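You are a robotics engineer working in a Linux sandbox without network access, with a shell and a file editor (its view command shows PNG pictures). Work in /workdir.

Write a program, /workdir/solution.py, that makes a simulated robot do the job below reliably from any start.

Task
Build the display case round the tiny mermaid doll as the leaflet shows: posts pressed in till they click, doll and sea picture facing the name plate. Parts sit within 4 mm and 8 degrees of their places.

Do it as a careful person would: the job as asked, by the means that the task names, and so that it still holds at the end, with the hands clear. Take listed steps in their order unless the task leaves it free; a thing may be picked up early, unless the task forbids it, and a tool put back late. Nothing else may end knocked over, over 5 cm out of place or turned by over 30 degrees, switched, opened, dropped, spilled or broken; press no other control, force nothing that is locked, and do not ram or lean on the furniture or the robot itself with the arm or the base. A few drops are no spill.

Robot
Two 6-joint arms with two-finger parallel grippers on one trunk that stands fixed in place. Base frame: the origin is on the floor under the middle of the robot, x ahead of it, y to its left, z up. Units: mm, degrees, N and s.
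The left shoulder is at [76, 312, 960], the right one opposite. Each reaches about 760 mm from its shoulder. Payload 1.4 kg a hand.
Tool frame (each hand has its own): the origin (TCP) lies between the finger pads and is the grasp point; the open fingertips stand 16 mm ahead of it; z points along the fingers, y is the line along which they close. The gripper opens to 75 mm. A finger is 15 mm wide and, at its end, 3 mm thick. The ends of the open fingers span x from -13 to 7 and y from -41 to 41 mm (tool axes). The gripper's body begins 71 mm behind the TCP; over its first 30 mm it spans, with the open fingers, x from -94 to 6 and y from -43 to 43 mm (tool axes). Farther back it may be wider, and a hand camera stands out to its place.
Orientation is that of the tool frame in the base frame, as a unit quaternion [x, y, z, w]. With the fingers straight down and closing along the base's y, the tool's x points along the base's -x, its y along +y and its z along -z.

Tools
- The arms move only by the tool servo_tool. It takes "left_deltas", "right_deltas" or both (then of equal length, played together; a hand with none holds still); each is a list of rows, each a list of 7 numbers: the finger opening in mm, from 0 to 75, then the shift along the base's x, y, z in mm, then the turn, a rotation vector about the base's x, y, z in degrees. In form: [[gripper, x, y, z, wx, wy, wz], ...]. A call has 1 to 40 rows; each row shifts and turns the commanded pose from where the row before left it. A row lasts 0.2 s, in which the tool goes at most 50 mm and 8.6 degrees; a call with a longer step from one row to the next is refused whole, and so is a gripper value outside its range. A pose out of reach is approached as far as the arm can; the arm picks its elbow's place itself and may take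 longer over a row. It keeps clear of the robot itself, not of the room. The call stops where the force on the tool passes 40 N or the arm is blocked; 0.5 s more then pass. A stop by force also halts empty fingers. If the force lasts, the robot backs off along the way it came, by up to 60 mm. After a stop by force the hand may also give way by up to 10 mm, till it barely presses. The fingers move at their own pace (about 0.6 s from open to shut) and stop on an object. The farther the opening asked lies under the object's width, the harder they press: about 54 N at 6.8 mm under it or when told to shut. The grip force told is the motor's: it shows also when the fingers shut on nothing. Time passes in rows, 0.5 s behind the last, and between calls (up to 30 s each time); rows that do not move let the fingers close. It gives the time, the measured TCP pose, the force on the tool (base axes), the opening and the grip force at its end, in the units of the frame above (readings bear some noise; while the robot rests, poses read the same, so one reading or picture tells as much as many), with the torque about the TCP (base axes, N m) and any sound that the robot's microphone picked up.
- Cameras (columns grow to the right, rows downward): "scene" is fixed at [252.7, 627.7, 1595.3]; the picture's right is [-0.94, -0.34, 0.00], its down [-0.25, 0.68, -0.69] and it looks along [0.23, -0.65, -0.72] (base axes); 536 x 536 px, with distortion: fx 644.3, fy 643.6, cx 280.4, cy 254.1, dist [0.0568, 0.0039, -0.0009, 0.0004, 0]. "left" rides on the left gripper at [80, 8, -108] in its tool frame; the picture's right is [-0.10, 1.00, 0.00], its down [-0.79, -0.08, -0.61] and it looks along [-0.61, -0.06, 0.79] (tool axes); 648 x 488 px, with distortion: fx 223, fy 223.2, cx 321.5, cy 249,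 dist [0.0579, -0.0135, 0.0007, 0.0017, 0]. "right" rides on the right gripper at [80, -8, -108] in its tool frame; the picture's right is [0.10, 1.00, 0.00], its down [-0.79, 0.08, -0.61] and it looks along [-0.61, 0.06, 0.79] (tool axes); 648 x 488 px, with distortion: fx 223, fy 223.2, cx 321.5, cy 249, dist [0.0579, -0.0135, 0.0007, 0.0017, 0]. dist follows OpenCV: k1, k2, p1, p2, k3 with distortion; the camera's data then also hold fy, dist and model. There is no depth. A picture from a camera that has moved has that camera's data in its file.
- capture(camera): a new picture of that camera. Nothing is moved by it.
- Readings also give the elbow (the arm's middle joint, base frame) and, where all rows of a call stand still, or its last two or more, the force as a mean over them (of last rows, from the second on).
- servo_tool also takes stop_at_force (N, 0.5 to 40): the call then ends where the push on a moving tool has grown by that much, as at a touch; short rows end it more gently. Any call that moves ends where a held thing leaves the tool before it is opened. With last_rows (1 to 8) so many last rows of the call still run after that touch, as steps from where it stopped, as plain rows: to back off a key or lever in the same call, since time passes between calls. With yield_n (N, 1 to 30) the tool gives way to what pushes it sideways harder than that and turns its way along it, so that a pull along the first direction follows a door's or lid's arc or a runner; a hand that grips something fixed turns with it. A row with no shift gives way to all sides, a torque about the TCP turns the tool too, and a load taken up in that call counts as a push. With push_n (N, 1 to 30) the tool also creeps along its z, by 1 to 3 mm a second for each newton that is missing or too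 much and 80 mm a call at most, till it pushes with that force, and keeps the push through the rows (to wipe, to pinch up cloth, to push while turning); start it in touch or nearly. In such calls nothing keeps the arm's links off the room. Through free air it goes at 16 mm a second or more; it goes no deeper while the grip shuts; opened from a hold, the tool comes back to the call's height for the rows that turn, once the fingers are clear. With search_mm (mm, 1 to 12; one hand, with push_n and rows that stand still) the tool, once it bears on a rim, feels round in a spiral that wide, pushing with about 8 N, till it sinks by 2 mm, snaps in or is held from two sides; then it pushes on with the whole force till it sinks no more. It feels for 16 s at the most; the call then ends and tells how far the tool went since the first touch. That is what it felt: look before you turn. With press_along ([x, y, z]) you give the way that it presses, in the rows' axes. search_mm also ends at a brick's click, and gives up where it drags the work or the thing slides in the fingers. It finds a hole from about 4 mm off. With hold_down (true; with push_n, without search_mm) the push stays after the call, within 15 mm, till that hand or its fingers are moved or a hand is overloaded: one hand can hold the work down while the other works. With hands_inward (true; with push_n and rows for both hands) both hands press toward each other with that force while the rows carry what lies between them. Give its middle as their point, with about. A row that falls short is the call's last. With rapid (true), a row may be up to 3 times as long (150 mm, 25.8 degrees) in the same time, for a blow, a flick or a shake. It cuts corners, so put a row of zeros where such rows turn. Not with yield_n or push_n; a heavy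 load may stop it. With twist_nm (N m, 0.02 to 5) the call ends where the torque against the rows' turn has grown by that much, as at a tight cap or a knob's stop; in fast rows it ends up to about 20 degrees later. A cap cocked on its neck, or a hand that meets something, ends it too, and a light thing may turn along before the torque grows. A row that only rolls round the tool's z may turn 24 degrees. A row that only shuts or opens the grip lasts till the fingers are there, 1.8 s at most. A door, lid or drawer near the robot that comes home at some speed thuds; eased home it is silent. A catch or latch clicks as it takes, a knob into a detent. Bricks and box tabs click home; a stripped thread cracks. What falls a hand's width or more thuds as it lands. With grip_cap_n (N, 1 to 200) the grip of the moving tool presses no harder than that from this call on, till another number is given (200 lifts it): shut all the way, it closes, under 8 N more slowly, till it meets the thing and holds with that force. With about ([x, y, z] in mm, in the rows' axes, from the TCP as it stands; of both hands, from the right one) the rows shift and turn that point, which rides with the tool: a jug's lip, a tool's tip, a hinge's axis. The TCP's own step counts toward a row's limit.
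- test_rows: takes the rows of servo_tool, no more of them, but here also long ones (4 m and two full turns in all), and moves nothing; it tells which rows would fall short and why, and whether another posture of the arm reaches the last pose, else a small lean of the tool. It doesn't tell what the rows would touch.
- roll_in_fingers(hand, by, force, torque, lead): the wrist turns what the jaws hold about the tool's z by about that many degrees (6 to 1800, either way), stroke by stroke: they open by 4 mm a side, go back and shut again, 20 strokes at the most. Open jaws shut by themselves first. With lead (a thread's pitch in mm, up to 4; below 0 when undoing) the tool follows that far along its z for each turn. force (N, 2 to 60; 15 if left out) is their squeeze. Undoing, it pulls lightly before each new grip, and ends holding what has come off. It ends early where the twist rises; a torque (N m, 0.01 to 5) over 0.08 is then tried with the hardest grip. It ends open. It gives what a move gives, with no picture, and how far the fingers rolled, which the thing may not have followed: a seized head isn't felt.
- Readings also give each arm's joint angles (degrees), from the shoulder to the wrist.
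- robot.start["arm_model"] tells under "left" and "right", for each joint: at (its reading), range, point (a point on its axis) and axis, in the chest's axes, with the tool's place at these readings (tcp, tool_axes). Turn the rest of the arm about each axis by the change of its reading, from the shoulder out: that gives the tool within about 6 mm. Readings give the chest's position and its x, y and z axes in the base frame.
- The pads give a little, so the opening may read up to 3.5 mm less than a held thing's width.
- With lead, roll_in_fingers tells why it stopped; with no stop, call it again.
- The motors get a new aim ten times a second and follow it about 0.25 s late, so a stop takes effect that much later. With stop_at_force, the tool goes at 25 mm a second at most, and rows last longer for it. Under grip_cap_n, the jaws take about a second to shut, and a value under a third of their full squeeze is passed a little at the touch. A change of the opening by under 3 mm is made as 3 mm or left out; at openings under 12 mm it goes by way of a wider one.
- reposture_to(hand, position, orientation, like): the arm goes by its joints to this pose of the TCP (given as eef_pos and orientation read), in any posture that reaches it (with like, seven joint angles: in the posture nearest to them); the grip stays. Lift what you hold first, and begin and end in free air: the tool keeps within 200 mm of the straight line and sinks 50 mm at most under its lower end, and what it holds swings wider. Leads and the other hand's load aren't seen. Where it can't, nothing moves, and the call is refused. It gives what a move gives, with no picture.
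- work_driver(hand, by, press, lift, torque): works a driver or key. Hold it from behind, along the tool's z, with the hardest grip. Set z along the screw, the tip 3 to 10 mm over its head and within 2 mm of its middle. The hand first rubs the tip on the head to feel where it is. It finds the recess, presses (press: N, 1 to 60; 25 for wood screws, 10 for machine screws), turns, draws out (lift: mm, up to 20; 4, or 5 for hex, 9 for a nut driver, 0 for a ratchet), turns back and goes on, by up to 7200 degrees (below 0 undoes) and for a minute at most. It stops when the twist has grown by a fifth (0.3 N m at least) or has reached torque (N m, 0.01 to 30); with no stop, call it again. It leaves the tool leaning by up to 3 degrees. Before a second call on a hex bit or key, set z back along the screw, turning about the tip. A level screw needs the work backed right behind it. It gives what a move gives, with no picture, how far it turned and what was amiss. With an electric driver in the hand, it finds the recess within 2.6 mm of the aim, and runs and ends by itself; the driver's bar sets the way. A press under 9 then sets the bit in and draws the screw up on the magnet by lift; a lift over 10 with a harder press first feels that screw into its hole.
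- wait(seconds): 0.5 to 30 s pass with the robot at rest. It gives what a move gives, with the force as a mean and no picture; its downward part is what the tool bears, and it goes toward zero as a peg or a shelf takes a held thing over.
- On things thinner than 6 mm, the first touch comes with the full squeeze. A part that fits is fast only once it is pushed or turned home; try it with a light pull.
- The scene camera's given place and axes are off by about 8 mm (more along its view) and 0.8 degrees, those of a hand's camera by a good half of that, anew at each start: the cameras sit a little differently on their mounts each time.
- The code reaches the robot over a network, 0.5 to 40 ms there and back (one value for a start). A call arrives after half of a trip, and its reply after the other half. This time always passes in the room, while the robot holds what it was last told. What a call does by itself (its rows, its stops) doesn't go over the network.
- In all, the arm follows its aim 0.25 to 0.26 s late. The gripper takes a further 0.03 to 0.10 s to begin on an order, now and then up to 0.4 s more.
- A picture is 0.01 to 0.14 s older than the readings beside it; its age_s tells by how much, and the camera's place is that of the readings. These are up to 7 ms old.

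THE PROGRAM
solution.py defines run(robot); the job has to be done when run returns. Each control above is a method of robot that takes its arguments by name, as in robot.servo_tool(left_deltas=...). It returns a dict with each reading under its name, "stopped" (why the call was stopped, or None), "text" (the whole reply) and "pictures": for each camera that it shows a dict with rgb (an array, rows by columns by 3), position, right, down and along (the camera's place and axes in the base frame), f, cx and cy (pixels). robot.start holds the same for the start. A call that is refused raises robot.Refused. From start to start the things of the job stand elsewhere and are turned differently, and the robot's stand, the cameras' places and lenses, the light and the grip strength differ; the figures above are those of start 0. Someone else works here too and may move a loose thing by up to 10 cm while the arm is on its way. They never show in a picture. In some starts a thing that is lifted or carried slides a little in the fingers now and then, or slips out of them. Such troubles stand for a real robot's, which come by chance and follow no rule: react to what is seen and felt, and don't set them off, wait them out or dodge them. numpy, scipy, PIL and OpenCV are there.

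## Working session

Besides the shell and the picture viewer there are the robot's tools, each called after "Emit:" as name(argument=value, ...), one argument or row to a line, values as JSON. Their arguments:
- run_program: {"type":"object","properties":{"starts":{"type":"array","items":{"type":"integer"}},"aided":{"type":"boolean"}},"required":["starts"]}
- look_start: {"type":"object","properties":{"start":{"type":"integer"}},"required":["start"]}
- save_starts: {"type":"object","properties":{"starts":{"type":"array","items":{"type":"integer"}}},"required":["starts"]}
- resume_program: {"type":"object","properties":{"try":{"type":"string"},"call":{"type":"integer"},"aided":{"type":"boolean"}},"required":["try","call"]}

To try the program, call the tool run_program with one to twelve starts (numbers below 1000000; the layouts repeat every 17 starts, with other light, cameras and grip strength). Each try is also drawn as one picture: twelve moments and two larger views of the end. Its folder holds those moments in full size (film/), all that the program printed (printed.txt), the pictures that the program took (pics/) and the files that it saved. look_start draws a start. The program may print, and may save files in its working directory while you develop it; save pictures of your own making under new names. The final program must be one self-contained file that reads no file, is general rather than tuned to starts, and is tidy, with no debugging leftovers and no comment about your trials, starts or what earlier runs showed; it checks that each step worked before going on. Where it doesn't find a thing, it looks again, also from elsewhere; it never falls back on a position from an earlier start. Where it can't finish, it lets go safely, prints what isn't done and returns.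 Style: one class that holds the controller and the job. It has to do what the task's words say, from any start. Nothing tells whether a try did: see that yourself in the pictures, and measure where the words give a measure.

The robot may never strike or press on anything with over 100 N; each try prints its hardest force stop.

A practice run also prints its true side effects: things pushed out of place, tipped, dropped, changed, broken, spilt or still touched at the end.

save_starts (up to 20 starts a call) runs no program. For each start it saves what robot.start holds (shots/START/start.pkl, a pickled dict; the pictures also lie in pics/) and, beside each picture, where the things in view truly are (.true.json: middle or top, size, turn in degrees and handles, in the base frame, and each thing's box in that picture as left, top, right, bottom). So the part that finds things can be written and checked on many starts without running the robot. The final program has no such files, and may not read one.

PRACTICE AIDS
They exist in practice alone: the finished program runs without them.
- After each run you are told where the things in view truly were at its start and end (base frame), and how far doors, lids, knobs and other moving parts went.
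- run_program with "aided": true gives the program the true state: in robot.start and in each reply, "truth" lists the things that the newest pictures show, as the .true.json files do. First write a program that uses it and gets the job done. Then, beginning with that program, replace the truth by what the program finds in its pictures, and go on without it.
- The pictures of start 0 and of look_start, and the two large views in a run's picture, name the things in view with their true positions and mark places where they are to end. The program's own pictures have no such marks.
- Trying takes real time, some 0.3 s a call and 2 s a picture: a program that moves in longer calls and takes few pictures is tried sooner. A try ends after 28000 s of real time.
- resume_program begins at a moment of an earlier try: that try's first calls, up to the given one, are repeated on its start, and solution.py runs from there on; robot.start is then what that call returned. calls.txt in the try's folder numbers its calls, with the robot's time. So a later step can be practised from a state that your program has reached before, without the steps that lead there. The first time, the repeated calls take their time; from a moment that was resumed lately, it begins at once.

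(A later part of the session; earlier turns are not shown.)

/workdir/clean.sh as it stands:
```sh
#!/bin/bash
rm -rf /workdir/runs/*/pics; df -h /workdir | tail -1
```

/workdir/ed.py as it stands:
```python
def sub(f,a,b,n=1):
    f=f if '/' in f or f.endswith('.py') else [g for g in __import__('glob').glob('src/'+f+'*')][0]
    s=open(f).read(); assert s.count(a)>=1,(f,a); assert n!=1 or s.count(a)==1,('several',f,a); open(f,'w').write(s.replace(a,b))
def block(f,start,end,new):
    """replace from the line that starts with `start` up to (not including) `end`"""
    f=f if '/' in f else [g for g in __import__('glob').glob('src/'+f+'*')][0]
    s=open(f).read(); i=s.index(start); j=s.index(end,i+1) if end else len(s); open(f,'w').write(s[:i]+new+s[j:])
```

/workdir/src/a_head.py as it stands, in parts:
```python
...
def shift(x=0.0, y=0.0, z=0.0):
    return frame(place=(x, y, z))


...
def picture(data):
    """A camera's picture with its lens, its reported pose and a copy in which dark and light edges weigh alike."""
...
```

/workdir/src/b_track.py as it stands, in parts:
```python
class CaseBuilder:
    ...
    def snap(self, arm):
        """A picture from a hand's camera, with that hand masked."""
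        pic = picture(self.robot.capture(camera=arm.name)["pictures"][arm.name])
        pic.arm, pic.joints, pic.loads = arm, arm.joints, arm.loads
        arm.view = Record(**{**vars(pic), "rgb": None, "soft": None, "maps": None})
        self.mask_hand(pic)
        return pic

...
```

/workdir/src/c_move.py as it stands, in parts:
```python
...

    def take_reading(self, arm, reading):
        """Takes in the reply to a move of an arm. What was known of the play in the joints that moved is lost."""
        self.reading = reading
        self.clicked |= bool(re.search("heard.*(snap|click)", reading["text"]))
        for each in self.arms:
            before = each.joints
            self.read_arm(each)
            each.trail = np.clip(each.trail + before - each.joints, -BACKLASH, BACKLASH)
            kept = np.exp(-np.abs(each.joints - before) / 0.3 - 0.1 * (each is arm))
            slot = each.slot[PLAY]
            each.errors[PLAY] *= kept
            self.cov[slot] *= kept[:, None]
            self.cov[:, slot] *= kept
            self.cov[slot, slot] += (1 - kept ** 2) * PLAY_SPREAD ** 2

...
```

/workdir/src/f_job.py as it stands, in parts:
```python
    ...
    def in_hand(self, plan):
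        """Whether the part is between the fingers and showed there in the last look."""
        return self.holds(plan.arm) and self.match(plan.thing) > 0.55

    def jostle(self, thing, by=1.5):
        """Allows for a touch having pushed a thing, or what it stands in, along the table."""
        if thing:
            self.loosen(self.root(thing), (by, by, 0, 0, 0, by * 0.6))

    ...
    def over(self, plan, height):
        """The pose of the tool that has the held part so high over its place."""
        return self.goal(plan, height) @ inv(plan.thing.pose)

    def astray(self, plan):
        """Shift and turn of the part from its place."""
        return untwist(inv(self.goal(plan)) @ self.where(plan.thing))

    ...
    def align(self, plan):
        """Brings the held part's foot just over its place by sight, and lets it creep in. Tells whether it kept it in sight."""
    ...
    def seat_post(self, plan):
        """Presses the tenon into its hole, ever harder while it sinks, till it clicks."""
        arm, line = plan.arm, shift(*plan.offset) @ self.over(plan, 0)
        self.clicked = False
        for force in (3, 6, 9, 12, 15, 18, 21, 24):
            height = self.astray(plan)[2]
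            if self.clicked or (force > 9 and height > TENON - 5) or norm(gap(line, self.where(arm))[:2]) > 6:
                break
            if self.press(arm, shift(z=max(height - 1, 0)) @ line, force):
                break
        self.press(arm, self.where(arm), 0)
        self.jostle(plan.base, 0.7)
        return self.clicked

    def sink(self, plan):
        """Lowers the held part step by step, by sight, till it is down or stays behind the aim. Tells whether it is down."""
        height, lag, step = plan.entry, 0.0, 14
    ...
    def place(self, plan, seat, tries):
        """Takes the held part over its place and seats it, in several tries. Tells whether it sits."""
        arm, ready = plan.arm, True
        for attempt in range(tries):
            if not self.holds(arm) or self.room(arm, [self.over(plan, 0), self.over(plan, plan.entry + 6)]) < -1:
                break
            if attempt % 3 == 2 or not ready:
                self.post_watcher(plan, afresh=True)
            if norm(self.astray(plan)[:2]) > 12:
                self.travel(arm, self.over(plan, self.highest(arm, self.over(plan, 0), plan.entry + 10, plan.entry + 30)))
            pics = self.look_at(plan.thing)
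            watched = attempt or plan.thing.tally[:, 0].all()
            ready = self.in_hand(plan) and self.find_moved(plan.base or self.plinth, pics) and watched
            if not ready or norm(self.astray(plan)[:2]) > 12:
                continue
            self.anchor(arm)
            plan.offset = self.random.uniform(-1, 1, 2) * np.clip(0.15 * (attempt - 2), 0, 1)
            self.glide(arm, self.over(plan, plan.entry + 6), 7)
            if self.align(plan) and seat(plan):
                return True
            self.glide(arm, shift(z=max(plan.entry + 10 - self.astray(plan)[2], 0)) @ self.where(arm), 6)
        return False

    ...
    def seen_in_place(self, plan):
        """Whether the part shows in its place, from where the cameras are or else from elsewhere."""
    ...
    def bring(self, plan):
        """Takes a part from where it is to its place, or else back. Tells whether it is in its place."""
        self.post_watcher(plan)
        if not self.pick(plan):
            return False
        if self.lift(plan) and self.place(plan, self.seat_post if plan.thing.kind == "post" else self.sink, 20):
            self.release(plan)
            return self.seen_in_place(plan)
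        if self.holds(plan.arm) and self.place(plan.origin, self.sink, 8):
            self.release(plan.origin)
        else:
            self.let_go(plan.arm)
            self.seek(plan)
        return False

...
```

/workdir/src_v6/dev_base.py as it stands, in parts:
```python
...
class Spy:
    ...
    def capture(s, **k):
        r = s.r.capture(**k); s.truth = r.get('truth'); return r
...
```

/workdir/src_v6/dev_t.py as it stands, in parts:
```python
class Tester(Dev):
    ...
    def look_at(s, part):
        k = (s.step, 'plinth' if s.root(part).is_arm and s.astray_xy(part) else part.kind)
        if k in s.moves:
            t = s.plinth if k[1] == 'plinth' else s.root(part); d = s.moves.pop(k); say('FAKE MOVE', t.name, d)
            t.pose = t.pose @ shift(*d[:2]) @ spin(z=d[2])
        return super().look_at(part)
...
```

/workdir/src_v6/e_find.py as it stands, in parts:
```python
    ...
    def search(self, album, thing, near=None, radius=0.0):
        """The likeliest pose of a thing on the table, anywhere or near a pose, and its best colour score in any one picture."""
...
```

```bash
cd /workdir && ./clean.sh; python3 sm.py 033 | grep -v ': [LP]*S[LV]*$' | cut -c1-300; awk '/===== right front post/{f=1} f{print}' runs/033_start58/log.txt | grep -v '^   #' | grep -v '^route\|^viewpoint' | cut -c1-210 | head -70
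```

```text
/dev/vda        252G   13G   69G  16% /
## runs/033_start57
???????c??c??c??c?
sea backdrop 210.6: LPLLRPLLLSV
front pane 576.2: LPLRPSV
lid 656.5: P?SV
   END 711.8 10
   
   VERDICT PASS
   
## runs/033_start58
???????c??c??c??c?
right front post 360.7: Pss
   TRUE MOVE case plinth [398.0, 117.0, 741.0] -99.0 -> [395.0, 112.0, 743.0] -99.0 1
   LL
   TRUE MOVE case plinth [395.0, 112.0, 743.0] -99.0 -> [385.0, 99.0, 748.0] -99.0 4
   
   TRUE MOVE sea backdrop [445.0, 106.0, 810.0] -98.0 -> [438.0, 96.0, 813.0] -98.0 4
   
   TRUE MOVE tiny mermaid doll [395.0, 113.0, 797.0] -99.0 -> [387.0, 102.0, 801.0] -99.0 4
   oLo
   TRUE MOVE case plinth [385.0, 99.0, 748.0] -99.0 -> [392.0, 107.0, 746.0] -100.0 4
   
   TRUE MOVE sea backdrop [438.0, 96.0, 813.0] -98.0 -> [443.0, 104.0, 813.0] -99.0 4
   
   TRUE MOVE tiny mermaid doll [387.0, 102.0, 801.0] -99.0 -> [392.0, 111.0, 799.0] -100.0 4
   oLoL
   TRUE MOVE case plinth [392.0, 107.0, 746.0] -100.0 -> [387.0, 99.0, 747.0] -98.0 5
   
   TRUE MOVE sea backdrop [443.0, 104.0, 813.0] -99.0 -> [439.0, 97.0, 814.0] -97.0 5
   
   TRUE MOVE tiny mermaid doll [392.0, 111.0, 799.0] -100.0 -> [388.0, 103.0, 801.0] -98.0 5
   oLoL
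   TRUE MOVE case plinth [387.0, 99.0, 747.0] -98.0 -> [387.0, 90.0, 747.0] -96.0 5
   
   TRUE MOVE sea backdrop [439.0, 97.0, 814.0] -97.0 -> [437.0, 91.0, 814.0] -96.0 5
   
   TRUE MOVE tiny mermaid doll [388.0, 103.0, 801.0] -98.0 -> [387.0, 95.0, 800.0] -96.0 5
   oLoLs
   TRUE MOVE case plinth [387.0, 90.0, 747.0] -96.0 -> [374.0, 74.0, 747.0] -95.0 4
   
   TRUE MOVE sea backdrop [437.0, 91.0, 814.0] -96.0 -> [427.0, 74.0, 813.0] -94.0 4
   
   TRUE MOVE tiny mermaid doll [387.0, 95.0, 800.0] -96.0 -> [376.0, 77.0, 801.0] -95.0 4
   
   TRUE MOVE post block [427.0, -23.0, 739.0] -99.0 -> [422.0, -35.0, 739.0] -93.0 0
   oLo?ooL?c?o?c?o?c?o?c?o?c?o?c?o
   TRUE MOVE case plinth [366.0, 70.0, 753.0] -95.0 -> [364.0, 67.0, 742.0] -95.0 1
   
   TRUE MOVE sea backdrop [420.0, 73.0, 817.0] -95.0 -> [414.0, 65.0, 810.0] -95.0 1
   
   TRUE MOVE tiny mermaid doll [369.0, 77.0, 806.0] -95.0 -> [364.0, 69.0, 796.0] -96.0 1
   Ls
   END 669.4 5
   
   VERDICT FAIL left pane[ 39.2 160.3 -17.5]y-84t0 right pane[ 39.2 260.3 -17.5]y-84t0 front pane[-210.3   89.2  -17.5]y6t0 lid[  50.4  218.5 -131.5]y-3t0
   
## runs/033_start59
??? [left hand out of reach, approached as far as the arm can: row 18] ????c?o?co?o?co?o?c?
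right back post 166.5: L?PLSV
sea backdrop 212.8: -----LPLLLLLLLRLPLSV
left front post 353.8: L?PLLSLV
left pane 447.0: ?PoLLLSV
right pane 498.2: ?PoL?SV
front pane 554.1: LPLRPSV
lid 637.0: LP?LSV
   END 697.0 10
   
   VERDICT PASS
   
## runs/033_start68
??????c?o?c??c??c?
right back post 132.2: PLSoLoV
sea backdrop 175.2: PLLLLLRLLPLLLLSLV
left front post 308.9: P?sSV
front pane 551.4: LLPLLLoLoRLPSV
lid 621.8: LP?SV
   END 676.6 10
   
   VERDICT PASS
   
## runs/033_start72
????????c??c??c??c?
right back post 147.1: PsSV
sea backdrop 214.0: ---------PLLLLLLLRLLPSV
left pane 460.6: PoooLoLLSV
front pane 562.6: LPLLRPosSV
lid 696.6: LPL?SV
   END 751.8 10
   
   VERDICT PASS
   
## runs/033_start73
????????c??c??c??c?
left back post 88.0: LLPLsLsoLLLSLV
right back post 203.4: LPsSV
sea backdrop 291.4: LPLRLLLLPLSV
doll 378.4: LLPsSV
right front post 499.8: LLPLLLsLLLsSLV
left pane 589.4: LLPoooLSV
right pane 633.6: LPoooLLLLLLLLLLLSLLV
front pane 689.7: LLPLLLRLPLSV
lid 752.6: PL?SV
   END 801.7 10
   
   VERDICT PASS
   
===== right front post 360.7
choose((post 3),plinth,[ 50. -50.  11.]y0) -> [post 3 right az90 ln25 x0 z108 rooms [24. 24.] clear 28 worth -4.1] cpu0 
  track l103 plinth:84 doll:94 lid:95 rack:66 block:100 post1:80 post2:90 post3:53 pane0:90 pane1:93 pane2:25 
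  track r104 plinth:92 doll:45 lid:95 rack:37 block:87 post0:91 post2:71 post3:92 backdrop:97 
find_moved(block,(pic103,pic104)) -> True cpu0 
  track r105 plinth:90 lid:96 block:82 post0:88 post3:95 
  track l106 plinth:90 doll:89 lid:95 rack:53 block:100 post1:81 post2:90 post3:65 pane0:80 pane1:83 pane2:25 
  track r107 plinth:91 lid:97 block:67 post0:88 post3:82 
pick() -> True cpu1 astray [ 128.7 -107.    -4.5   -0.1    0.2  -90.4]
  track r109 plinth:91 lid:99 rack:97 block:97 post0:97 post2:98 post3:91 pane1:100 pane2:88 backdrop:100 
  track l108 plinth:88 doll:89 lid:95 rack:68 block:100 post1:88 post2:91 post3:88 pane0:90 pane1:86 pane2:25 
lift() -> True cpu0 astray [ 129.9 -105.7  150.     0.5    0.7  -90.7]
  track r111 plinth:93 doll:80 lid:98 rack:94 block:100 post0:92 post2:75 post3:93 pane1:82 pane2:84 backdrop:97 
  track l110 plinth:86 doll:95 lid:93 rack:70 block:100 post1:88 post2:95 post3:87 pane0:96 pane1:90 pane2:36 
find_moved(plinth,(pic110,pic111)) -> True cpu0 
  track r113 plinth:93 doll:82 lid:96 rack:86 block:100 post0:93 post2:79 post3:90 pane1:77 pane2:79 backdrop:97 
  track l112 plinth:90 doll:84 lid:95 rack:61 block:100 post1:88 post2:97 post3:85 pane0:85 pane1:87 pane2:31 
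  track r115 plinth:91 doll:84 lid:98 rack:84 block:100 post0:93 post2:79 post3:92 pane1:73 pane2:81 backdrop:97 
  track l114 plinth:91 doll:89 lid:93 rack:63 block:94 post1:86 post2:96 post3:88 pane0:93 pane1:91 pane2:33 
align() -> True cpu1 astray [ 1.2  2.  11.6  0.3 -0.2 -0. ]
seat_post() -> False cpu0 astray [ 0.8  2.1 12.6  0.3 -0.1  0. ]
  track r117 plinth:95 doll:79 lid:98 rack:88 post0:94 post2:78 post3:93 pane1:80 pane2:82 backdrop:94 
  track l116 plinth:88 doll:84 lid:90 rack:67 block:100 post1:88 post2:96 post3:88 pane0:88 pane1:89 pane2:28 
find_moved(plinth,(pic116,pic117)) -> True cpu0 
  track r119 plinth:93 doll:83 lid:96 rack:84 block:95 post0:92 post2:78 post3:88 pane1:70 pane2:83 backdrop:97 
  track l118 plinth:86 doll:89 lid:90 rack:67 block:100 post1:86 post2:94 post3:84 pane0:93 pane1:83 pane2:29 
  track r121 plinth:92 doll:83 lid:96 rack:85 block:100 post0:93 post2:79 post3:87 pane1:73 pane2:84 backdrop:94 
  track l120 plinth:88 doll:89 lid:90 rack:66 block:100 post1:84 post2:93 post3:86 pane0:95 pane1:91 pane2:32 
TEXT heard: snap 
align() -> True cpu1 astray [-0.   0.4  1.2 -0.3  0.3 -0.1]
seat_post() -> False cpu0 astray [-0.8  1.3  1.1  0.3  0.  -0.2]
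TRUE MOVE case plinth [398.0, 117.0, 741.0] -99.0 -> [395.0, 112.0, 743.0] -99.0 1
  track r123 plinth:90 doll:83 lid:96 rack:78 block:95 post0:93 post2:80 post3:93 pane1:60 pane2:82 backdrop:53 LOOSE:all 
  track l122 plinth:70 doll:86 lid:96 rack:56 block:80 post1:92 post2:88 post3:86 pane0:76 pane1:81 pane2:32 LOOSE:all LOOSE:pane 1[0 0 0 1 0 0] 
find_moved(plinth,(pic122,pic123)) -> True cpu0 
TRUE MOVE case plinth [395.0, 112.0, 743.0] -99.0 -> [385.0, 99.0, 748.0] -99.0 4
TRUE MOVE sea backdrop [445.0, 106.0, 810.0] -98.0 -> [438.0, 96.0, 813.0] -98.0 4
TRUE MOVE tiny mermaid doll [395.0, 113.0, 797.0] -99.0 -> [387.0, 102.0, 801.0] -99.0 4
  track r125 plinth:19 doll:37 lid:97 rack:75 block:62 post0:20 post2:79 post3:70 pane1:77 pane2:81 backdrop:51 LOOSE:pane 1[ 0  0  0 -1  0  0]  OFF plinth[-0. -0. -7.]y0t4 doll[-3. -3. -7.]y-0t4 lid[-10. -15. 
  track l124 plinth:23 doll:12 lid:94 rack:35 block:33 post1:20 post2:13 post3:75 pane0:48 pane1:34 pane2:17  OFF plinth[-0.  0. -7.]y0t4 doll[-3. -3. -7.]y-0t4 lid[-10. -16.   0.]y-0t0 rack[ -9. -13.   0.]y0t0
TRUE MOVE case plinth [385.0, 99.0, 748.0] -99.0 -> [392.0, 107.0, 746.0] -100.0 4
TRUE MOVE sea backdrop [438.0, 96.0, 813.0] -98.0 -> [443.0, 104.0, 813.0] -99.0 4
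TRUE MOVE tiny mermaid doll [387.0, 102.0, 801.0] -99.0 -> [392.0, 111.0, 799.0] -100.0 4
  track r127 plinth:53 doll:65 lid:92 rack:85 block:75 post0:22 post1:27 post2:79 post3:85 pane1:74 pane2:76 backdrop:41 LOOSE:all  OFF doll[-1. -4. -5.]y-0t4 lid[-4. -9.  0.]y0t0 rack[-4. -6.  0.]y0t0 block[-7
  track l126 plinth:62 doll:61 lid:96 rack:62 block:58 post1:24 post2:27 post3:86 pane0:73 pane1:74 pane2:14 LOOSE:all  OFF doll[-1. -4. -5.]y-0t4 lid[-9. -9.  0.]y-2t0 rack[ 4. -5.  0.]y-3t0 block[-13.  -4.   
TRUE MOVE case plinth [392.0, 107.0, 746.0] -100.0 -> [387.0, 99.0, 747.0] -98.0 5
TRUE MOVE sea backdrop [443.0, 104.0, 813.0] -99.0 -> [439.0, 97.0, 814.0] -97.0 5
TRUE MOVE tiny mermaid doll [392.0, 111.0, 799.0] -100.0 -> [388.0, 103.0, 801.0] -98.0 5
  track r129 plinth:32 doll:41 lid:95 rack:59 block:73 post0:70 post2:78 post3:76 pane1:76 pane2:76 backdrop:42 LOOSE:all  OFF doll[-2. -4. -7.]y-0t5 lid[-10.  -9.   0.]y-1t0 block[-9. -6.  0.]y-1t0 post 0[ -1.
  track l128 plinth:60 doll:35 lid:97 rack:62 block:43 post1:31 post2:23 post3:78 pane0:83 pane1:74 pane2:29 LOOSE:all  OFF doll[-2. -4. -7.]y-0t5 lid[-12.  -8.   0.]y-2t0 rack[ 3. -5.  0.]y-3t0 block[-15.  -4.
TRUE MOVE case plinth [387.0, 99.0, 747.0] -98.0 -> [387.0, 90.0, 747.0] -96.0 5
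TRUE MOVE sea backdrop [439.0, 97.0, 814.0] -97.0 -> [437.0, 91.0, 814.0] -96.0 5
TRUE MOVE tiny mermaid doll [388.0, 103.0, 801.0] -98.0 -> [387.0, 95.0, 800.0] -96.0 5
  track r131 plinth:38 doll:62 lid:94 rack:52 block:81 post0:29 post2:80 post3:78 pane1:94 pane2:65 backdrop:53 LOOSE:all  OFF doll[-1. -5. -6.]y-0t5 lid[ -7. -11.   0.]y-0t0 rack[-5. -9.  0.]y0t0 block[ -3. -1
  track l130 plinth:57 doll:37 lid:96 rack:63 block:60 post1:38 post2:24 post3:85 pane0:88 pane1:92 pane2:30 LOOSE:all  OFF doll[-1. -5. -6.]y-0t5 lid[-9. -9.  0.]y-2t0 rack[ 4. -6.  0.]y-2t0 block[-7. -7.  0.]
align() -> True cpu2 astray [-2.5 -2.6  6.4 -0.7  0.7  0.2]
seat_post() -> False cpu0 astray [ -7.9 -13.8  -2.8  -2.1   1.6  -0.1]
TRUE MOVE case plinth [387.0, 90.0, 747.0] -96.0 -> [374.0, 74.0, 747.0] -95.0 4
TRUE MOVE sea backdrop [437.0, 91.0, 814.0] -96.0 -> [427.0, 74.0, 813.0] -94.0 4
TRUE MOVE tiny mermaid doll [387.0, 95.0, 800.0] -96.0 -> [376.0, 77.0, 801.0] -95.0 4
TRUE MOVE post block [427.0, -23.0, 739.0] -99.0 -> [422.0, -35.0, 739.0] -93.0 0
  track r133 plinth:14 doll:27 lid:97 rack:51 block:35 post0:24 post2:35 post3:82 backdrop:36 LOOSE:post 3[0 6 0 2 0 0]  OFF doll[-3. -3. -7.]y-0t4 lid[-22. -21.   0.]y-1t0 rack[-12. -21.   0.]y-1t0 block[-14. 
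  track l132 plinth:15 doll:16 lid:98 rack:61 block:18 post1:23 post2:23 post3:75 pane0:88 pane1:94 pane2:22  OFF doll[-3. -3. -7.]y-0t4 lid[-21. -22.   0.]y-1t0 rack[-12. -20.   0.]y-1t0 block[-14. -10.   0.]y
search((pic132,pic133),plinth,[389.6  93.1 730. ]y-94,125) -> ([376.2  78.8 730. ]y-94,0.44) cpu3 
  track l132 plinth:59 doll:40 post0:21 post1:22 post2:18  OFF doll[-3. -3. -7.]y-0t4 lid[-9. -2.  0.]y-2t0 block[-2. 12.  0.]y-8t0 post 0[-3. -4. -7.]y0t4 post 1[-2. -4. -6.]y-1t4 post 3[-4.  3.  0.]y-1t4 back
  track r133 plinth:44 doll:44 post0:82 post2:56 backdrop:61 LOOSE:all  OFF doll[-3. -3. -7.]y-0t4 lid[-8. -2.  0.]y-1t0 block[-1. 11.  0.]y-7t0 post 0[-3. -4. -7.]y0t4 post 1[-2. -4. -6.]y-1t4 post 3[-3. -4. -
try_out(plinth,[376.2  78.8 730. ]y-94,(pic132,pic133),0.60) -> False cpu0 
  track l134 lid:90 rack:92 block:18 pane0:75 pane1:87 pane2:87 
search((pic132,pic133,pic134),plinth) -> ([376.5  77.1 730. ]y-94,0.44) cpu6 
close_look(plinth) -> left cpu0 
```

```bash
cd /workdir && awk '/===== right front post/{f=1} f{print}' runs/033_start58/log.txt | awk '/track l110/{f=1} /track r123/{exit} f{print}' | grep -v '^  track' | cut -c1-170
```

```text
find_moved(plinth,(pic110,pic111)) -> True cpu0 
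   #288 t=386.6 r n=5 p=[341.7  71.7 867.2] lag=[ -5.2   2.1 -10.2  -0.3   0.7   0.7] F=[ 1.5 -0.4  3.4] w=17.2
   #289 t=387.5 r n=2 p=[339.6  72.9 865.9] lag=[ -5.2   1.7 -11.1  -0.4   1.2   0.2] F=[ 1.1 -1.   2.3] w=17.2
   #290 t=388.4 r n=2 p=[339.1  73.  865.2] lag=[ -5.2   1.3 -11.7  -0.5   1.4   0. ] F=[0.1 0.3 2.8] w=17.2
   #291 t=389.4 r n=2 p=[338.4  73.2 863.7] lag=[ -1.1  -1.3 -10.3  -0.5   1.1  -0.7] F=[-1.8 -0.1  2. ] w=17.2
   #292 t=390.3 r n=2 p=[339.4  72.4 863.8] lag=[ 3.6  0.2  7.2  0.9 -1.  -1. ] F=[ 3.9  5.3 -0.2] w=17.2
   #295 t=391.6 r n=2 p=[339.2  72.5 862.6] lag=[ 4.8  0.6  7.2  0.9 -1.4  0. ] F=[ 3.1  5.  -0.1] w=17.2
   #298 t=392.9 r n=2 p=[338.7  72.8 862.4] lag=[ 1.5 -0.3 -6.8 -0.   0.3  0.2] F=[-1.1  0.8  1.5] w=17.2
   #299 t=393.8 r n=2 p=[339.   72.6 862.4] lag=[ 3.3 -1.5 -8.4 -0.5 -0.2 -0.2] F=[-1.3  0.2  2.1] w=17.2
   #300 t=394.8 r n=2 p=[339.1  72.6 862.5] lag=[ 3.5 -1.6 -9.6 -0.5 -0.2 -0.3] F=[-1.5  0.1  1.8] w=17.2
   #301 t=395.7 r n=2 p=[340.7  73.3 862.3] lag=[  3.   -2.4 -10.5  -0.7   0.   -0.3] F=[-0.6 -0.5  3.2] w=17.2
   #302 t=396.6 r n=2 p=[340.8  73.3 861. ] lag=[ -1.6  -0.9 -12.7  -1.2   0.3   0.3] F=[-0.3 -0.8  4.1] w=17.2
   #303 t=397.6 r n=2 p=[340.4  73.6 861. ] lag=[ -1.9  -2.  -15.1  -1.3   0.6   0.1] F=[-0.6 -1.4  5.4] w=17.2
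   #304 t=398.5 r n=2 p=[340.4  74.1 861.1] lag=[ -3.2  -2.8 -17.6  -1.5   0.9  -0.3] F=[ 0.1 -0.8  6.5] w=17.2
   #305 t=399.4 r n=2 p=[340.5  73.9 860.4] lag=[ -4.   -4.2 -20.2  -1.9   1.3  -0.3] F=[-1.  -2.4  6.1] w=17.2
align() -> True cpu1 astray [ 1.2  2.  11.6  0.3 -0.2 -0. ]
   #306 t=400.6 r n=3 p=[340.   73.7 860.3] lag=[ -7.6  -9.4 -19.9  -2.9   2.   -0.1] F=[-0.2 -0.5  7.2] w=17.2
   #307 t=401.7 r n=3 p=[339.9  73.1 859.8] lag=[-12.1 -18.  -30.7  -4.9   3.3  -0.2] F=[ 2.6  2.2 10.5] w=17.2
   #308 t=402.9 r n=3 p=[339.9  73.1 859.8] lag=[-18.2 -25.9 -41.1  -7.    4.7  -0.2] F=[-0.9  0.9 11.7] w=17.2
   #309 t=404.0 r n=3 p=[340.2  73.9 861.4] lag=[-0.6  0.3 -0.4 -0.1 -0.   0. ] F=[-2.2 -3.7 -1.2] w=17.2
seat_post() -> False cpu0 astray [ 0.8  2.1 12.6  0.3 -0.1  0. ]
   #310 t=405.3 r n=4 p=[340.7  74.5 868.8] lag=[ 2.2  3.  16.   1.1 -0.9  0.1] F=[ 0.7  0.2 -3.7] w=17.2
find_moved(plinth,(pic116,pic117)) -> True cpu0 
   #313 t=406.8 r n=3 p=[338.3  70.3 863.2] lag=[-1.8 -1.7  1.4 -0.5  0.2 -0.2] F=[ 2.4  3.6 -0.2] w=17.2
   #314 t=407.8 r n=2 p=[338.5  70.7 863.8] lag=[ 2.9  9.   8.4  2.  -0.7 -0.1] F=[-2.7 -1.8 -1.2] w=17.2
   #315 t=408.7 r n=2 p=[338.2  72.9 864.4] lag=[ 2.6  8.9  8.7  1.8 -0.8 -0.1] F=[ 0.5  0.9 -1. ] w=17.2
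   #316 t=409.6 r n=2 p=[338.6  72.6 864.4] lag=[ 2.7  3.8  7.8  0.6 -0.6 -0.6] F=[-0.9 -1.  -2. ] w=17.2
   #317 t=410.6 r n=2 p=[338.8  72.4 864.4] lag=[ 3.   3.5  8.2  0.5 -0.7 -0.7] F=[-1.1 -2.1 -2.7] w=17.2
   #322 t=412.2 r n=2 p=[339.1  72.5 864.2] lag=[ 5.4  6.6 -0.7  0.7 -0.7 -0.7] F=[-4.6 -5.   0. ] w=17.2
   #323 t=413.1 r n=2 p=[340.6  74.4 864.8] lag=[ 4.2  4.7 -3.7  0.1 -0.3 -0.8] F=[-2.4 -3.4  0. ] w=17.2
   #324 t=414.1 r n=2 p=[338.1  71.1 860.9] lag=[ -1.6  -3.2 -11.7  -1.5   1.1  -0.8] F=[ 0.7 -0.6  1.9] w=17.2
   #325 t=415.0 r n=2 p=[338.2  70.9 860.9] lag=[ 3.8  3.9 -7.8 -0.1 -0.1 -0.6] F=[-1.9 -2.2  2. ] w=17.2
   #326 t=415.9 r n=2 p=[338.4  71.1 860.3] lag=[ 5.1  5.2 -9.9 -0.1 -0.5  0.3] F=[-2.9 -4.3  3.6] w=17.2
   #327 t=416.9 r n=2 p=[338.4  71.2 860.4] lag=[  5.3   6.3 -11.5  -0.1  -0.6   0.4] F=[-4.9 -6.8  3.9] w=17.2
   #328 t=417.8 r n=2 p=[338.4  71.2 860.4] lag=[  6.1   7.3 -13.4   0.   -0.6   0.5] F=[-6.1 -7.5  4.8] w=17.2
   #329 t=418.7 r n=2 p=[339.9  73.6 850.2] lag=[ 5.5  6.2 -5.2  0.3 -0.9  0.6] F=[-5.  -5.1  0.7] w=17.2
TEXT heard: snap 
align() -> True cpu1 astray [-0.   0.4  1.2 -0.3  0.3 -0.1]
   #330 t=419.9 r n=3 p=[339.4  73.  849.4] lag=[ -6.4  -9.3 -19.2  -2.3   1.5   0.1] F=[3.5 5.3 8.4] w=17.2
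   #331 t=421.0 r n=3 p=[338.8  72.4 848.9] lag=[-11.3 -17.2 -29.3  -4.5   2.9  -0.1] F=[2.1 1.5 9.8] w=17.2
   #332 t=422.1 r n=3 p=[338.8  71.9 848. ] lag=[-16.9 -25.3 -39.1  -6.8   4.4  -0.1] F=[ 3.   2.9 12.7] w=17.2
   #333 t=423.3 r n=3 p=[338.5  71.6 847.9] lag=[-23.5 -33.5 -48.8  -8.7   5.7  -0.1] F=[ 1.3  1.4 15.2] w=17.2
   #334 t=424.4 r n=3 p=[338.1  71.1 847.2] lag=[-28.9 -42.7 -57.8 -10.9   7.1  -0.1] F=[ 2.2  2.1 17.8] w=17.2
   #335 t=425.5 r n=3 p=[337.4  70.2 846.2] lag=[-35.2 -50.2 -66.2 -12.9   8.5  -0.1] F=[-1.4 -2.4 18.9] w=17.2
   #336 t=426.7 r n=3 p=[336.8  69.5 845.6] lag=[-40.4 -59.  -73.7 -14.9   9.7  -0.2] F=[-1.7 -1.7 21.5] w=17.2
   #337 t=427.8 r n=3 p=[335.6  68.8 843.8] lag=[-45.1 -67.6 -79.4 -16.7  10.9  -0.4] F=[-0.5 -0.2 25.5] w=17.2
   #338 t=429.3 r n=5 p=[338.6  73.6 850.1] lag=[-3.1 -3.4 -5.4 -1.   0.5  0.1] F=[-2.8 -2.8  0.8] w=17.2
seat_post() -> False cpu0 astray [-0.8  1.3  1.1  0.3  0.  -0.2]
   #339 t=431.1 r n=6 p=[336.5  70.7 855.3] lag=[ 4.3  6.4 29.9  2.2 -1.9 -0.2] F=[ -1.2  -1.3 -10.1] w=17.2
viewpoint(left,<(4, 3)>,<dict>,((<(7, 141, 3)>,<(141,)>)),[-0.99  0.16  0.  ],post 3) -> (0.00,[293.6 213.2 855.6]y105) cpu1 
route(left,[ -4.33  -8.57 150.66  24.58  39.25 -72.99]) -> [[ -4.33  -8.57 150.66  24.58  39.25 -72.99]] cpu0 
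   #340 t=432.8 l n=3 p=[291.4 211.8 854. ] lag=[ 4.2  1.5  2.4 -0.9 -0.5 -0.4] F=[-6.4 -3.1 -0.9] w=75.0
TRUE MOVE case plinth [398.0, 117.0, 741.0] -99.0 -> [395.0, 112.0, 743.0] -99.0 1
```

```bash
cd /workdir && grep -h -B1 '^seat_post' runs/03[123]_*/log.txt | grep '^seat_post' | awk '{print $3}' | sort | uniq -c; for f in runs/03[123]_*/log.txt; do grep -h '^align\|^seat_post\|heard' $f | awk -v f=$f '/^align/{a=$0;h=snap;snap=0} /heard/{snap=1} /^seat_post/{ if ($3=="False"||h) print substr(f,6,11), a, "|", $0, h?"EARLY":""; snap=0}'; done | sed 's/cpu[0-9]* astray//g' | cut -c1-170
```

```text
     27 False
     71 True
031_start46 align() -> True  [ 2.1 -2.1 10.8 -0.4 -0.3 -0. ] | seat_post() -> False  [ 2.2 -2.1 11.  -0.4 -0.4 -0. ] 
031_start46 align() -> True  [ 0.7 -1.3 10.4 -0.3 -0.1  0.1] | seat_post() -> False  [ 0.8 -2.1 10.7 -0.5 -0.2  0.1] 
031_start46 align() -> True  [ 1.3 -0.9 10.9  0.1 -0.1 -0.2] | seat_post() -> False  [ 1.3 -0.8 11.4 -0.  -0.3 -0.1] 
031_start47 align() -> True  [ 0.6  0.9 10.4  0.1 -0.1  0. ] | seat_post() -> False  [ 0.3  1.4 10.6  0.2 -0.   0.1] 
031_start47 align() -> True  [ 1.1 -1.6 11.5 -0.2 -0.2 -0. ] | seat_post() -> False  [ 1.4 -1.3 11.1 -0.1 -0.2  0.1] 
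031_start47 align() -> True  [ 1.8 -2.2 11.2 -0.3 -0.2  0. ] | seat_post() -> False  [ 2.  -2.4 11.5 -0.4 -0.3  0. ] 
031_start48 align() -> True  [-0.9  0.3 11.   0.   0.2 -0. ] | seat_post() -> False  [-1.2  0.7 10.7  0.1  0.3 -0.1] 
031_start48 align() -> True  [-1.1 -1.7 12.  -0.4  0.2 -0.1] | seat_post() -> False  [-1.1 -1.8 12.2 -0.4  0.2 -0.2] 
031_start49 align() -> True  [-0.1 -1.7 10.6  0.   0.  -0.3] | seat_post() -> False  [-0.5 -1.7  9.9  0.   0.1 -0.3] 
031_start49 align() -> True  [-1.1  0.7  9.8  0.2  0.4 -0.1] | seat_post() -> False  [-1.4  1.3 10.1  0.3  0.4  0. ] 
031_start49 align() -> True  [-1.   1.2 10.3  0.1  0.3  0.1] | seat_post() -> False  [-1.6  1.3 10.3  0.1  0.4  0.1] 
031_start50 align() -> True  [-0.6  1.  10.3  0.2  0.2 -0. ] | seat_post() -> False  [-0.9  1.3 10.7  0.3  0.3 -0.1] 
031_start50 align() -> True  [ 1.8 -1.2 10.5 -0.2 -0.2 -0.1] | seat_post() -> False  [ 2.4 -0.7 10.7 -0.2 -0.2 -0. ] 
031_start61 align() -> True  [ 2.3 -1.2 12.2 -0.2 -0.4 -0. ] | seat_post() -> False  [ 3.4 -0.7 13.1 -0.3 -0.6  0.1] 
032_start52 align() -> True  [-0.8 -1.  10.8 -0.3  0.1 -0.2] | seat_post() -> False  [-0.7 -2.3 11.8 -0.4  0.2 -0.1] 
032_start54 align() -> True  [-1.2  1.3 11.7  0.1  0.1 -0.1] | seat_post() -> False  [-1.6  1.5 12.4  0.3  0.1 -0. ] 
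032_start56 align() -> True  [-0.9 -2.1 10.7 -0.2  0.3  0.1] | seat_post() -> False  [-0.5 -2.6 10.9 -0.3  0.3  0.1] 
033_start58 align() -> True  [ 1.2  2.  11.6  0.3 -0.2 -0. ] | seat_post() -> False  [ 0.8  2.1 12.6  0.3 -0.1  0. ] 
033_start58 align() -> True  [-0.   0.4  1.2 -0.3  0.3 -0.1] | seat_post() -> False  [-0.8  1.3  1.1  0.3  0.  -0.2] EARLY
033_start58 align() -> True  [-2.5 -2.6  6.4 -0.7  0.7  0.2] | seat_post() -> False  [ -7.9 -13.8  -2.8  -2.1   1.6  -0.1] 
033_start68 align() -> True  [-1.7  1.8 10.7  0.2  0.3 -0.1] | seat_post() -> False  [-2.3  1.4 11.2  0.2  0.5 -0. ] 
033_start72 align() -> True  [-0.3 -1.1 10.7 -0.1  0.   0.1] | seat_post() -> False  [-0.9 -1.2 10.2 -0.1  0.1  0.1] 
033_start73 align() -> True  [ 0.  -1.2  9.4 -0.2  0.   0.1] | seat_post() -> False  [-0.2 -1.5  9.5 -0.2  0.1 -0. ] 
033_start73 align() -> True  [ 2.2 -1.1  9.7 -0.3 -0.2  0.1] | seat_post() -> False  [ 5.3 -3.8 12.8 -0.6 -0.6  0.1] 
033_start73 align() -> True  [ 0.4  0.8  9.7  0.3 -0.1  0.1] | seat_post() -> False  [ 0.3  1.3  9.6  0.3  0.1 -0. ] 
033_start73 align() -> True  [ 1.3 -1.8 11.  -0.1 -0.2 -0. ] | seat_post() -> False  [ 0.3 -1.4 10.9 -0.1 -0.  -0.1] 
033_start73 align() -> True  [ 0.8 -0.2  9.9 -0.2 -0.2  0.1] | seat_post() -> False  [ 1.1 -0.3 10.6 -0.1 -0.2  0. ] 
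```

```bash
cd /workdir && python3 - <<'E'
from ed import *
sub('c_move','''        self.reading = reading
        self.clicked |= bool(re.search("heard.*(snap|click)", reading["text"]))
''','''        self.reading = self.listen(reading)
''')
sub('c_move','''    def take_reading(self, arm, reading):''','''    def listen(self, reply):
        self.clicked |= bool(re.search("heard.*(snap|click)", reply["text"]))
        return reply

    def take_reading(self, arm, reading):''')
sub('b_track','picture(self.robot.capture(camera=arm.name)["pictures"][arm.name])','picture(self.listen(self.robot.capture(camera=arm.name))["pictures"][arm.name])')
E
grep -ho 'LOOSE:[a-z]*' runs/033_start73/log.txt | sort | uniq -c; awk '/===== right pane/{f=1} /===== front pane/{exit} f{print}' runs/033_start73/log.txt | grep '^  track' | cut -c1-200 | head -30; grep -h "heard" runs/0[23]*/log.txt | cut -c1-60 | sort | uniq -c
```

```text
      5 LOOSE:backdrop
     17 LOOSE:block
      7 LOOSE:doll
     19 LOOSE:pane
     11 LOOSE:plinth
  track l217 plinth:73 doll:73 lid:97 rack:91 post0:60 post1:70 post2:34 post3:67 pane0:34 pane2:65 
  track r218 plinth:84 doll:90 lid:99 rack:92 block:92 post0:92 post1:51 post2:76 post3:77 pane0:30 pane1:58 pane2:41 backdrop:64 LOOSE:block[ 1  0  0  0  0 -1] 
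  track l219 plinth:67 doll:53 lid:95 rack:91 post0:66 post1:75 post2:24 pane0:30 pane2:35 
  track l220 plinth:57 doll:100 lid:97 rack:91 post0:66 post1:70 post2:26 pane0:30 pane2:70 
  track r221 plinth:88 doll:86 lid:99 rack:84 block:93 post0:100 post1:48 post2:77 post3:76 pane0:23 pane1:72 pane2:25 backdrop:69 
  track l222 plinth:70 doll:64 lid:97 rack:86 block:70 post0:58 post1:59 post2:52 post3:49 pane0:48 pane1:86 pane2:72 backdrop:60  OFF pane 2[1. 3. 7.]y0t2
  track r223 plinth:87 doll:91 lid:99 rack:88 block:90 post0:90 post1:46 post2:75 post3:77 pane0:29 pane1:87 pane2:22 backdrop:67  OFF pane 2[1. 3. 7.]y0t2
  track l224 plinth:84 doll:72 lid:100 rack:89 block:85 post1:69 post3:76 pane1:96 pane2:83 backdrop:85 LOOSE:block[-1  0  0  0  0  0]  OFF pane 2[-1.  1.  8.]y-0t2
  track r225 plinth:88 doll:85 lid:100 rack:89 block:91 post0:100 post1:48 post2:77 post3:80 pane0:23 pane1:58 pane2:72 backdrop:69 LOOSE:block[1 0 0 0 0 0] LOOSE:pane 2[ 4  0 -7  0 -3  0] 
  track l226 plinth:87 doll:72 lid:98 rack:92 block:78 post1:67 post3:88 pane1:97 pane2:79 backdrop:77 
  track r227 plinth:85 doll:89 lid:99 rack:88 block:92 post0:87 post1:56 post2:83 post3:78 pane0:22 pane1:44 pane2:82 backdrop:57 
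  track l228 plinth:88 doll:74 lid:99 rack:87 block:79 post1:64 post3:80 pane1:94 pane2:79 backdrop:89 
  track r229 plinth:85 doll:91 lid:99 rack:87 block:76 post0:88 post1:54 post2:89 post3:81 pane0:36 pane1:42 pane2:87 backdrop:66 
  track l230 plinth:88 doll:79 lid:99 rack:88 block:81 post1:64 post3:80 pane1:97 pane2:80 backdrop:84 
  track r231 plinth:87 doll:91 lid:99 rack:86 block:73 post0:89 post1:56 post2:86 post3:79 pane0:22 pane1:29 pane2:86 backdrop:68 
  track l232 plinth:84 doll:76 lid:100 rack:91 block:79 post1:64 post3:73 pane1:97 pane2:83 backdrop:84 
  track r233 plinth:87 doll:89 lid:99 rack:86 block:78 post0:80 post1:56 post2:91 post3:80 pane0:25 pane1:60 pane2:90 backdrop:69 
  track l234 plinth:87 doll:81 lid:100 rack:89 block:76 post1:60 post3:57 pane1:97 pane2:87 backdrop:76 
  track r235 plinth:85 doll:92 lid:100 rack:82 block:93 post0:91 post1:51 post2:78 post3:77 pane0:29 pane1:32 pane2:74 backdrop:61 LOOSE:block[1 0 0 0 0 0] 
  track l236 plinth:94 doll:85 lid:100 rack:86 block:74 post0:100 post1:59 post2:97 post3:46 pane1:97 pane2:96 backdrop:61 LOOSE:block[-2  0  0  0  0  0] 
  track r237 plinth:86 doll:80 lid:99 rack:88 block:93 post0:69 post1:46 post2:89 post3:75 pane0:30 pane1:55 pane2:61 backdrop:67 LOOSE:block[1 0 0 0 0 0] 
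  track l238 plinth:89 doll:83 lid:100 rack:74 block:69 post0:100 post1:58 post2:92 post3:49 pane1:94 pane2:88 backdrop:53 LOOSE:block[-2  0  0  0  0  0] 
  track r239 plinth:85 doll:76 lid:100 rack:88 block:89 post0:69 post1:44 post2:86 post3:67 pane0:39 pane1:40 pane2:85 backdrop:69 LOOSE:block[2 0 0 0 0 0] 
  track l240 plinth:84 doll:76 lid:99 rack:72 block:69 post0:99 post1:58 post2:88 pane1:83 backdrop:76 LOOSE:block[-2  0  0  0  0  0] 
  track r241 plinth:81 doll:67 lid:99 rack:84 block:84 post0:77 post1:38 post2:88 post3:63 pane0:49 pane2:80 backdrop:72 LOOSE:block[2 0 0 0 0 0] 
  track l242 plinth:82 doll:78 lid:98 rack:73 block:73 post0:99 post1:55 post2:87 pane1:97 backdrop:87 LOOSE:block[-2  0  0  0  0  0] 
  track r243 plinth:84 doll:59 lid:100 rack:84 block:82 post0:82 post1:27 post2:89 post3:58 pane0:39 backdrop:52 LOOSE:block[2 0 0 0 0 0] 
  track l244 plinth:94 doll:83 lid:100 rack:83 block:69 post0:100 post1:60 post2:91 post3:51 pane1:97 pane2:90 backdrop:58 LOOSE:block[-1  0  0  0  0  0] 
  track r245 plinth:81 doll:68 lid:99 rack:87 block:89 post0:89 post1:46 post2:88 post3:60 pane0:29 pane1:87 pane2:71 backdrop:69 LOOSE:block[2 0 0 0 0 0] 
    219 TEXT heard: snap 
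      2 TEXT heard: thud 
      1 TEXT heard: thud, thud 
```

```bash
cd /workdir && python3 - <<'E'
from ed import *
sub('f_job','''        """Presses the tenon into its hole, ever harder while it sinks, till it clicks."""
        arm, line = plan.arm, shift(*plan.offset) @ self.over(plan, 0)
        self.clicked = False
''','''        """Presses the tenon into its hole, ever harder while it sinks, till it clicks. Tells whether it is home."""
        arm, line = plan.arm, shift(*plan.offset) @ self.over(plan, 0)
''')
sub('f_job','''        self.jostle(plan.base, 0.7)
        return self.clicked
''','''        self.jostle(plan.base, 0.7)
        if not self.clicked and self.astray(plan)[2] < 4:
            self.look_at(plan.thing)
        return self.clicked or (force == 24 and self.astray(plan)[2] < 2 and self.in_hand(plan))
''')
sub('f_job','''        arm, ready = plan.arm, True
''','''        arm, ready, self.clicked = plan.arm, True, False
''')
sub('f_job','''            if self.align(plan) and seat(plan):
                return True
''','''            if (self.align(plan) and seat(plan)) or self.clicked:
                return True
''')
sub('f_job','''        """Takes a part from where it is to its place, or else back. Tells whether it is in its place."""''','''        """Takes a part from where it is to its place, or else back. Tells whether it shows in its place or has clicked home."""''')
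sub('f_job','''            return self.seen_in_place(plan)
''','''            return self.seen_in_place(plan) or plan.thing.kind == "post"
''')
E
grep -n "clicked" src/*.py | cut -c1-170; grep -l "thud" runs/0[23]*/log.txt
```

```text
src/b_track.py:8:        self.clicked = False
src/c_move.py:5:        self.clicked |= bool(re.search("heard.*(snap|click)", reply["text"]))
src/f_job.py:122:            if self.clicked or (force > 9 and height > TENON - 5) or norm(gap(line, self.where(arm))[:2]) > 6:
src/f_job.py:128:        if not self.clicked and self.astray(plan)[2] < 4:
src/f_job.py:130:        return self.clicked or (force == 24 and self.astray(plan)[2] < 2 and self.in_hand(plan))
src/f_job.py:147:        arm, ready, self.clicked = plan.arm, True, False
src/f_job.py:163:            if (self.align(plan) and seat(plan)) or self.clicked:
src/f_job.py:214:        """Takes a part from where it is to its place, or else back. Tells whether it shows in its place or has clicked home."""
runs/021_start22/log.txt
runs/023_start30/log.txt
runs/026_start29/log.txt
```

```bash
cd /workdir && ./mk2.sh src/dev_base.py
```

```text
(no output)
```

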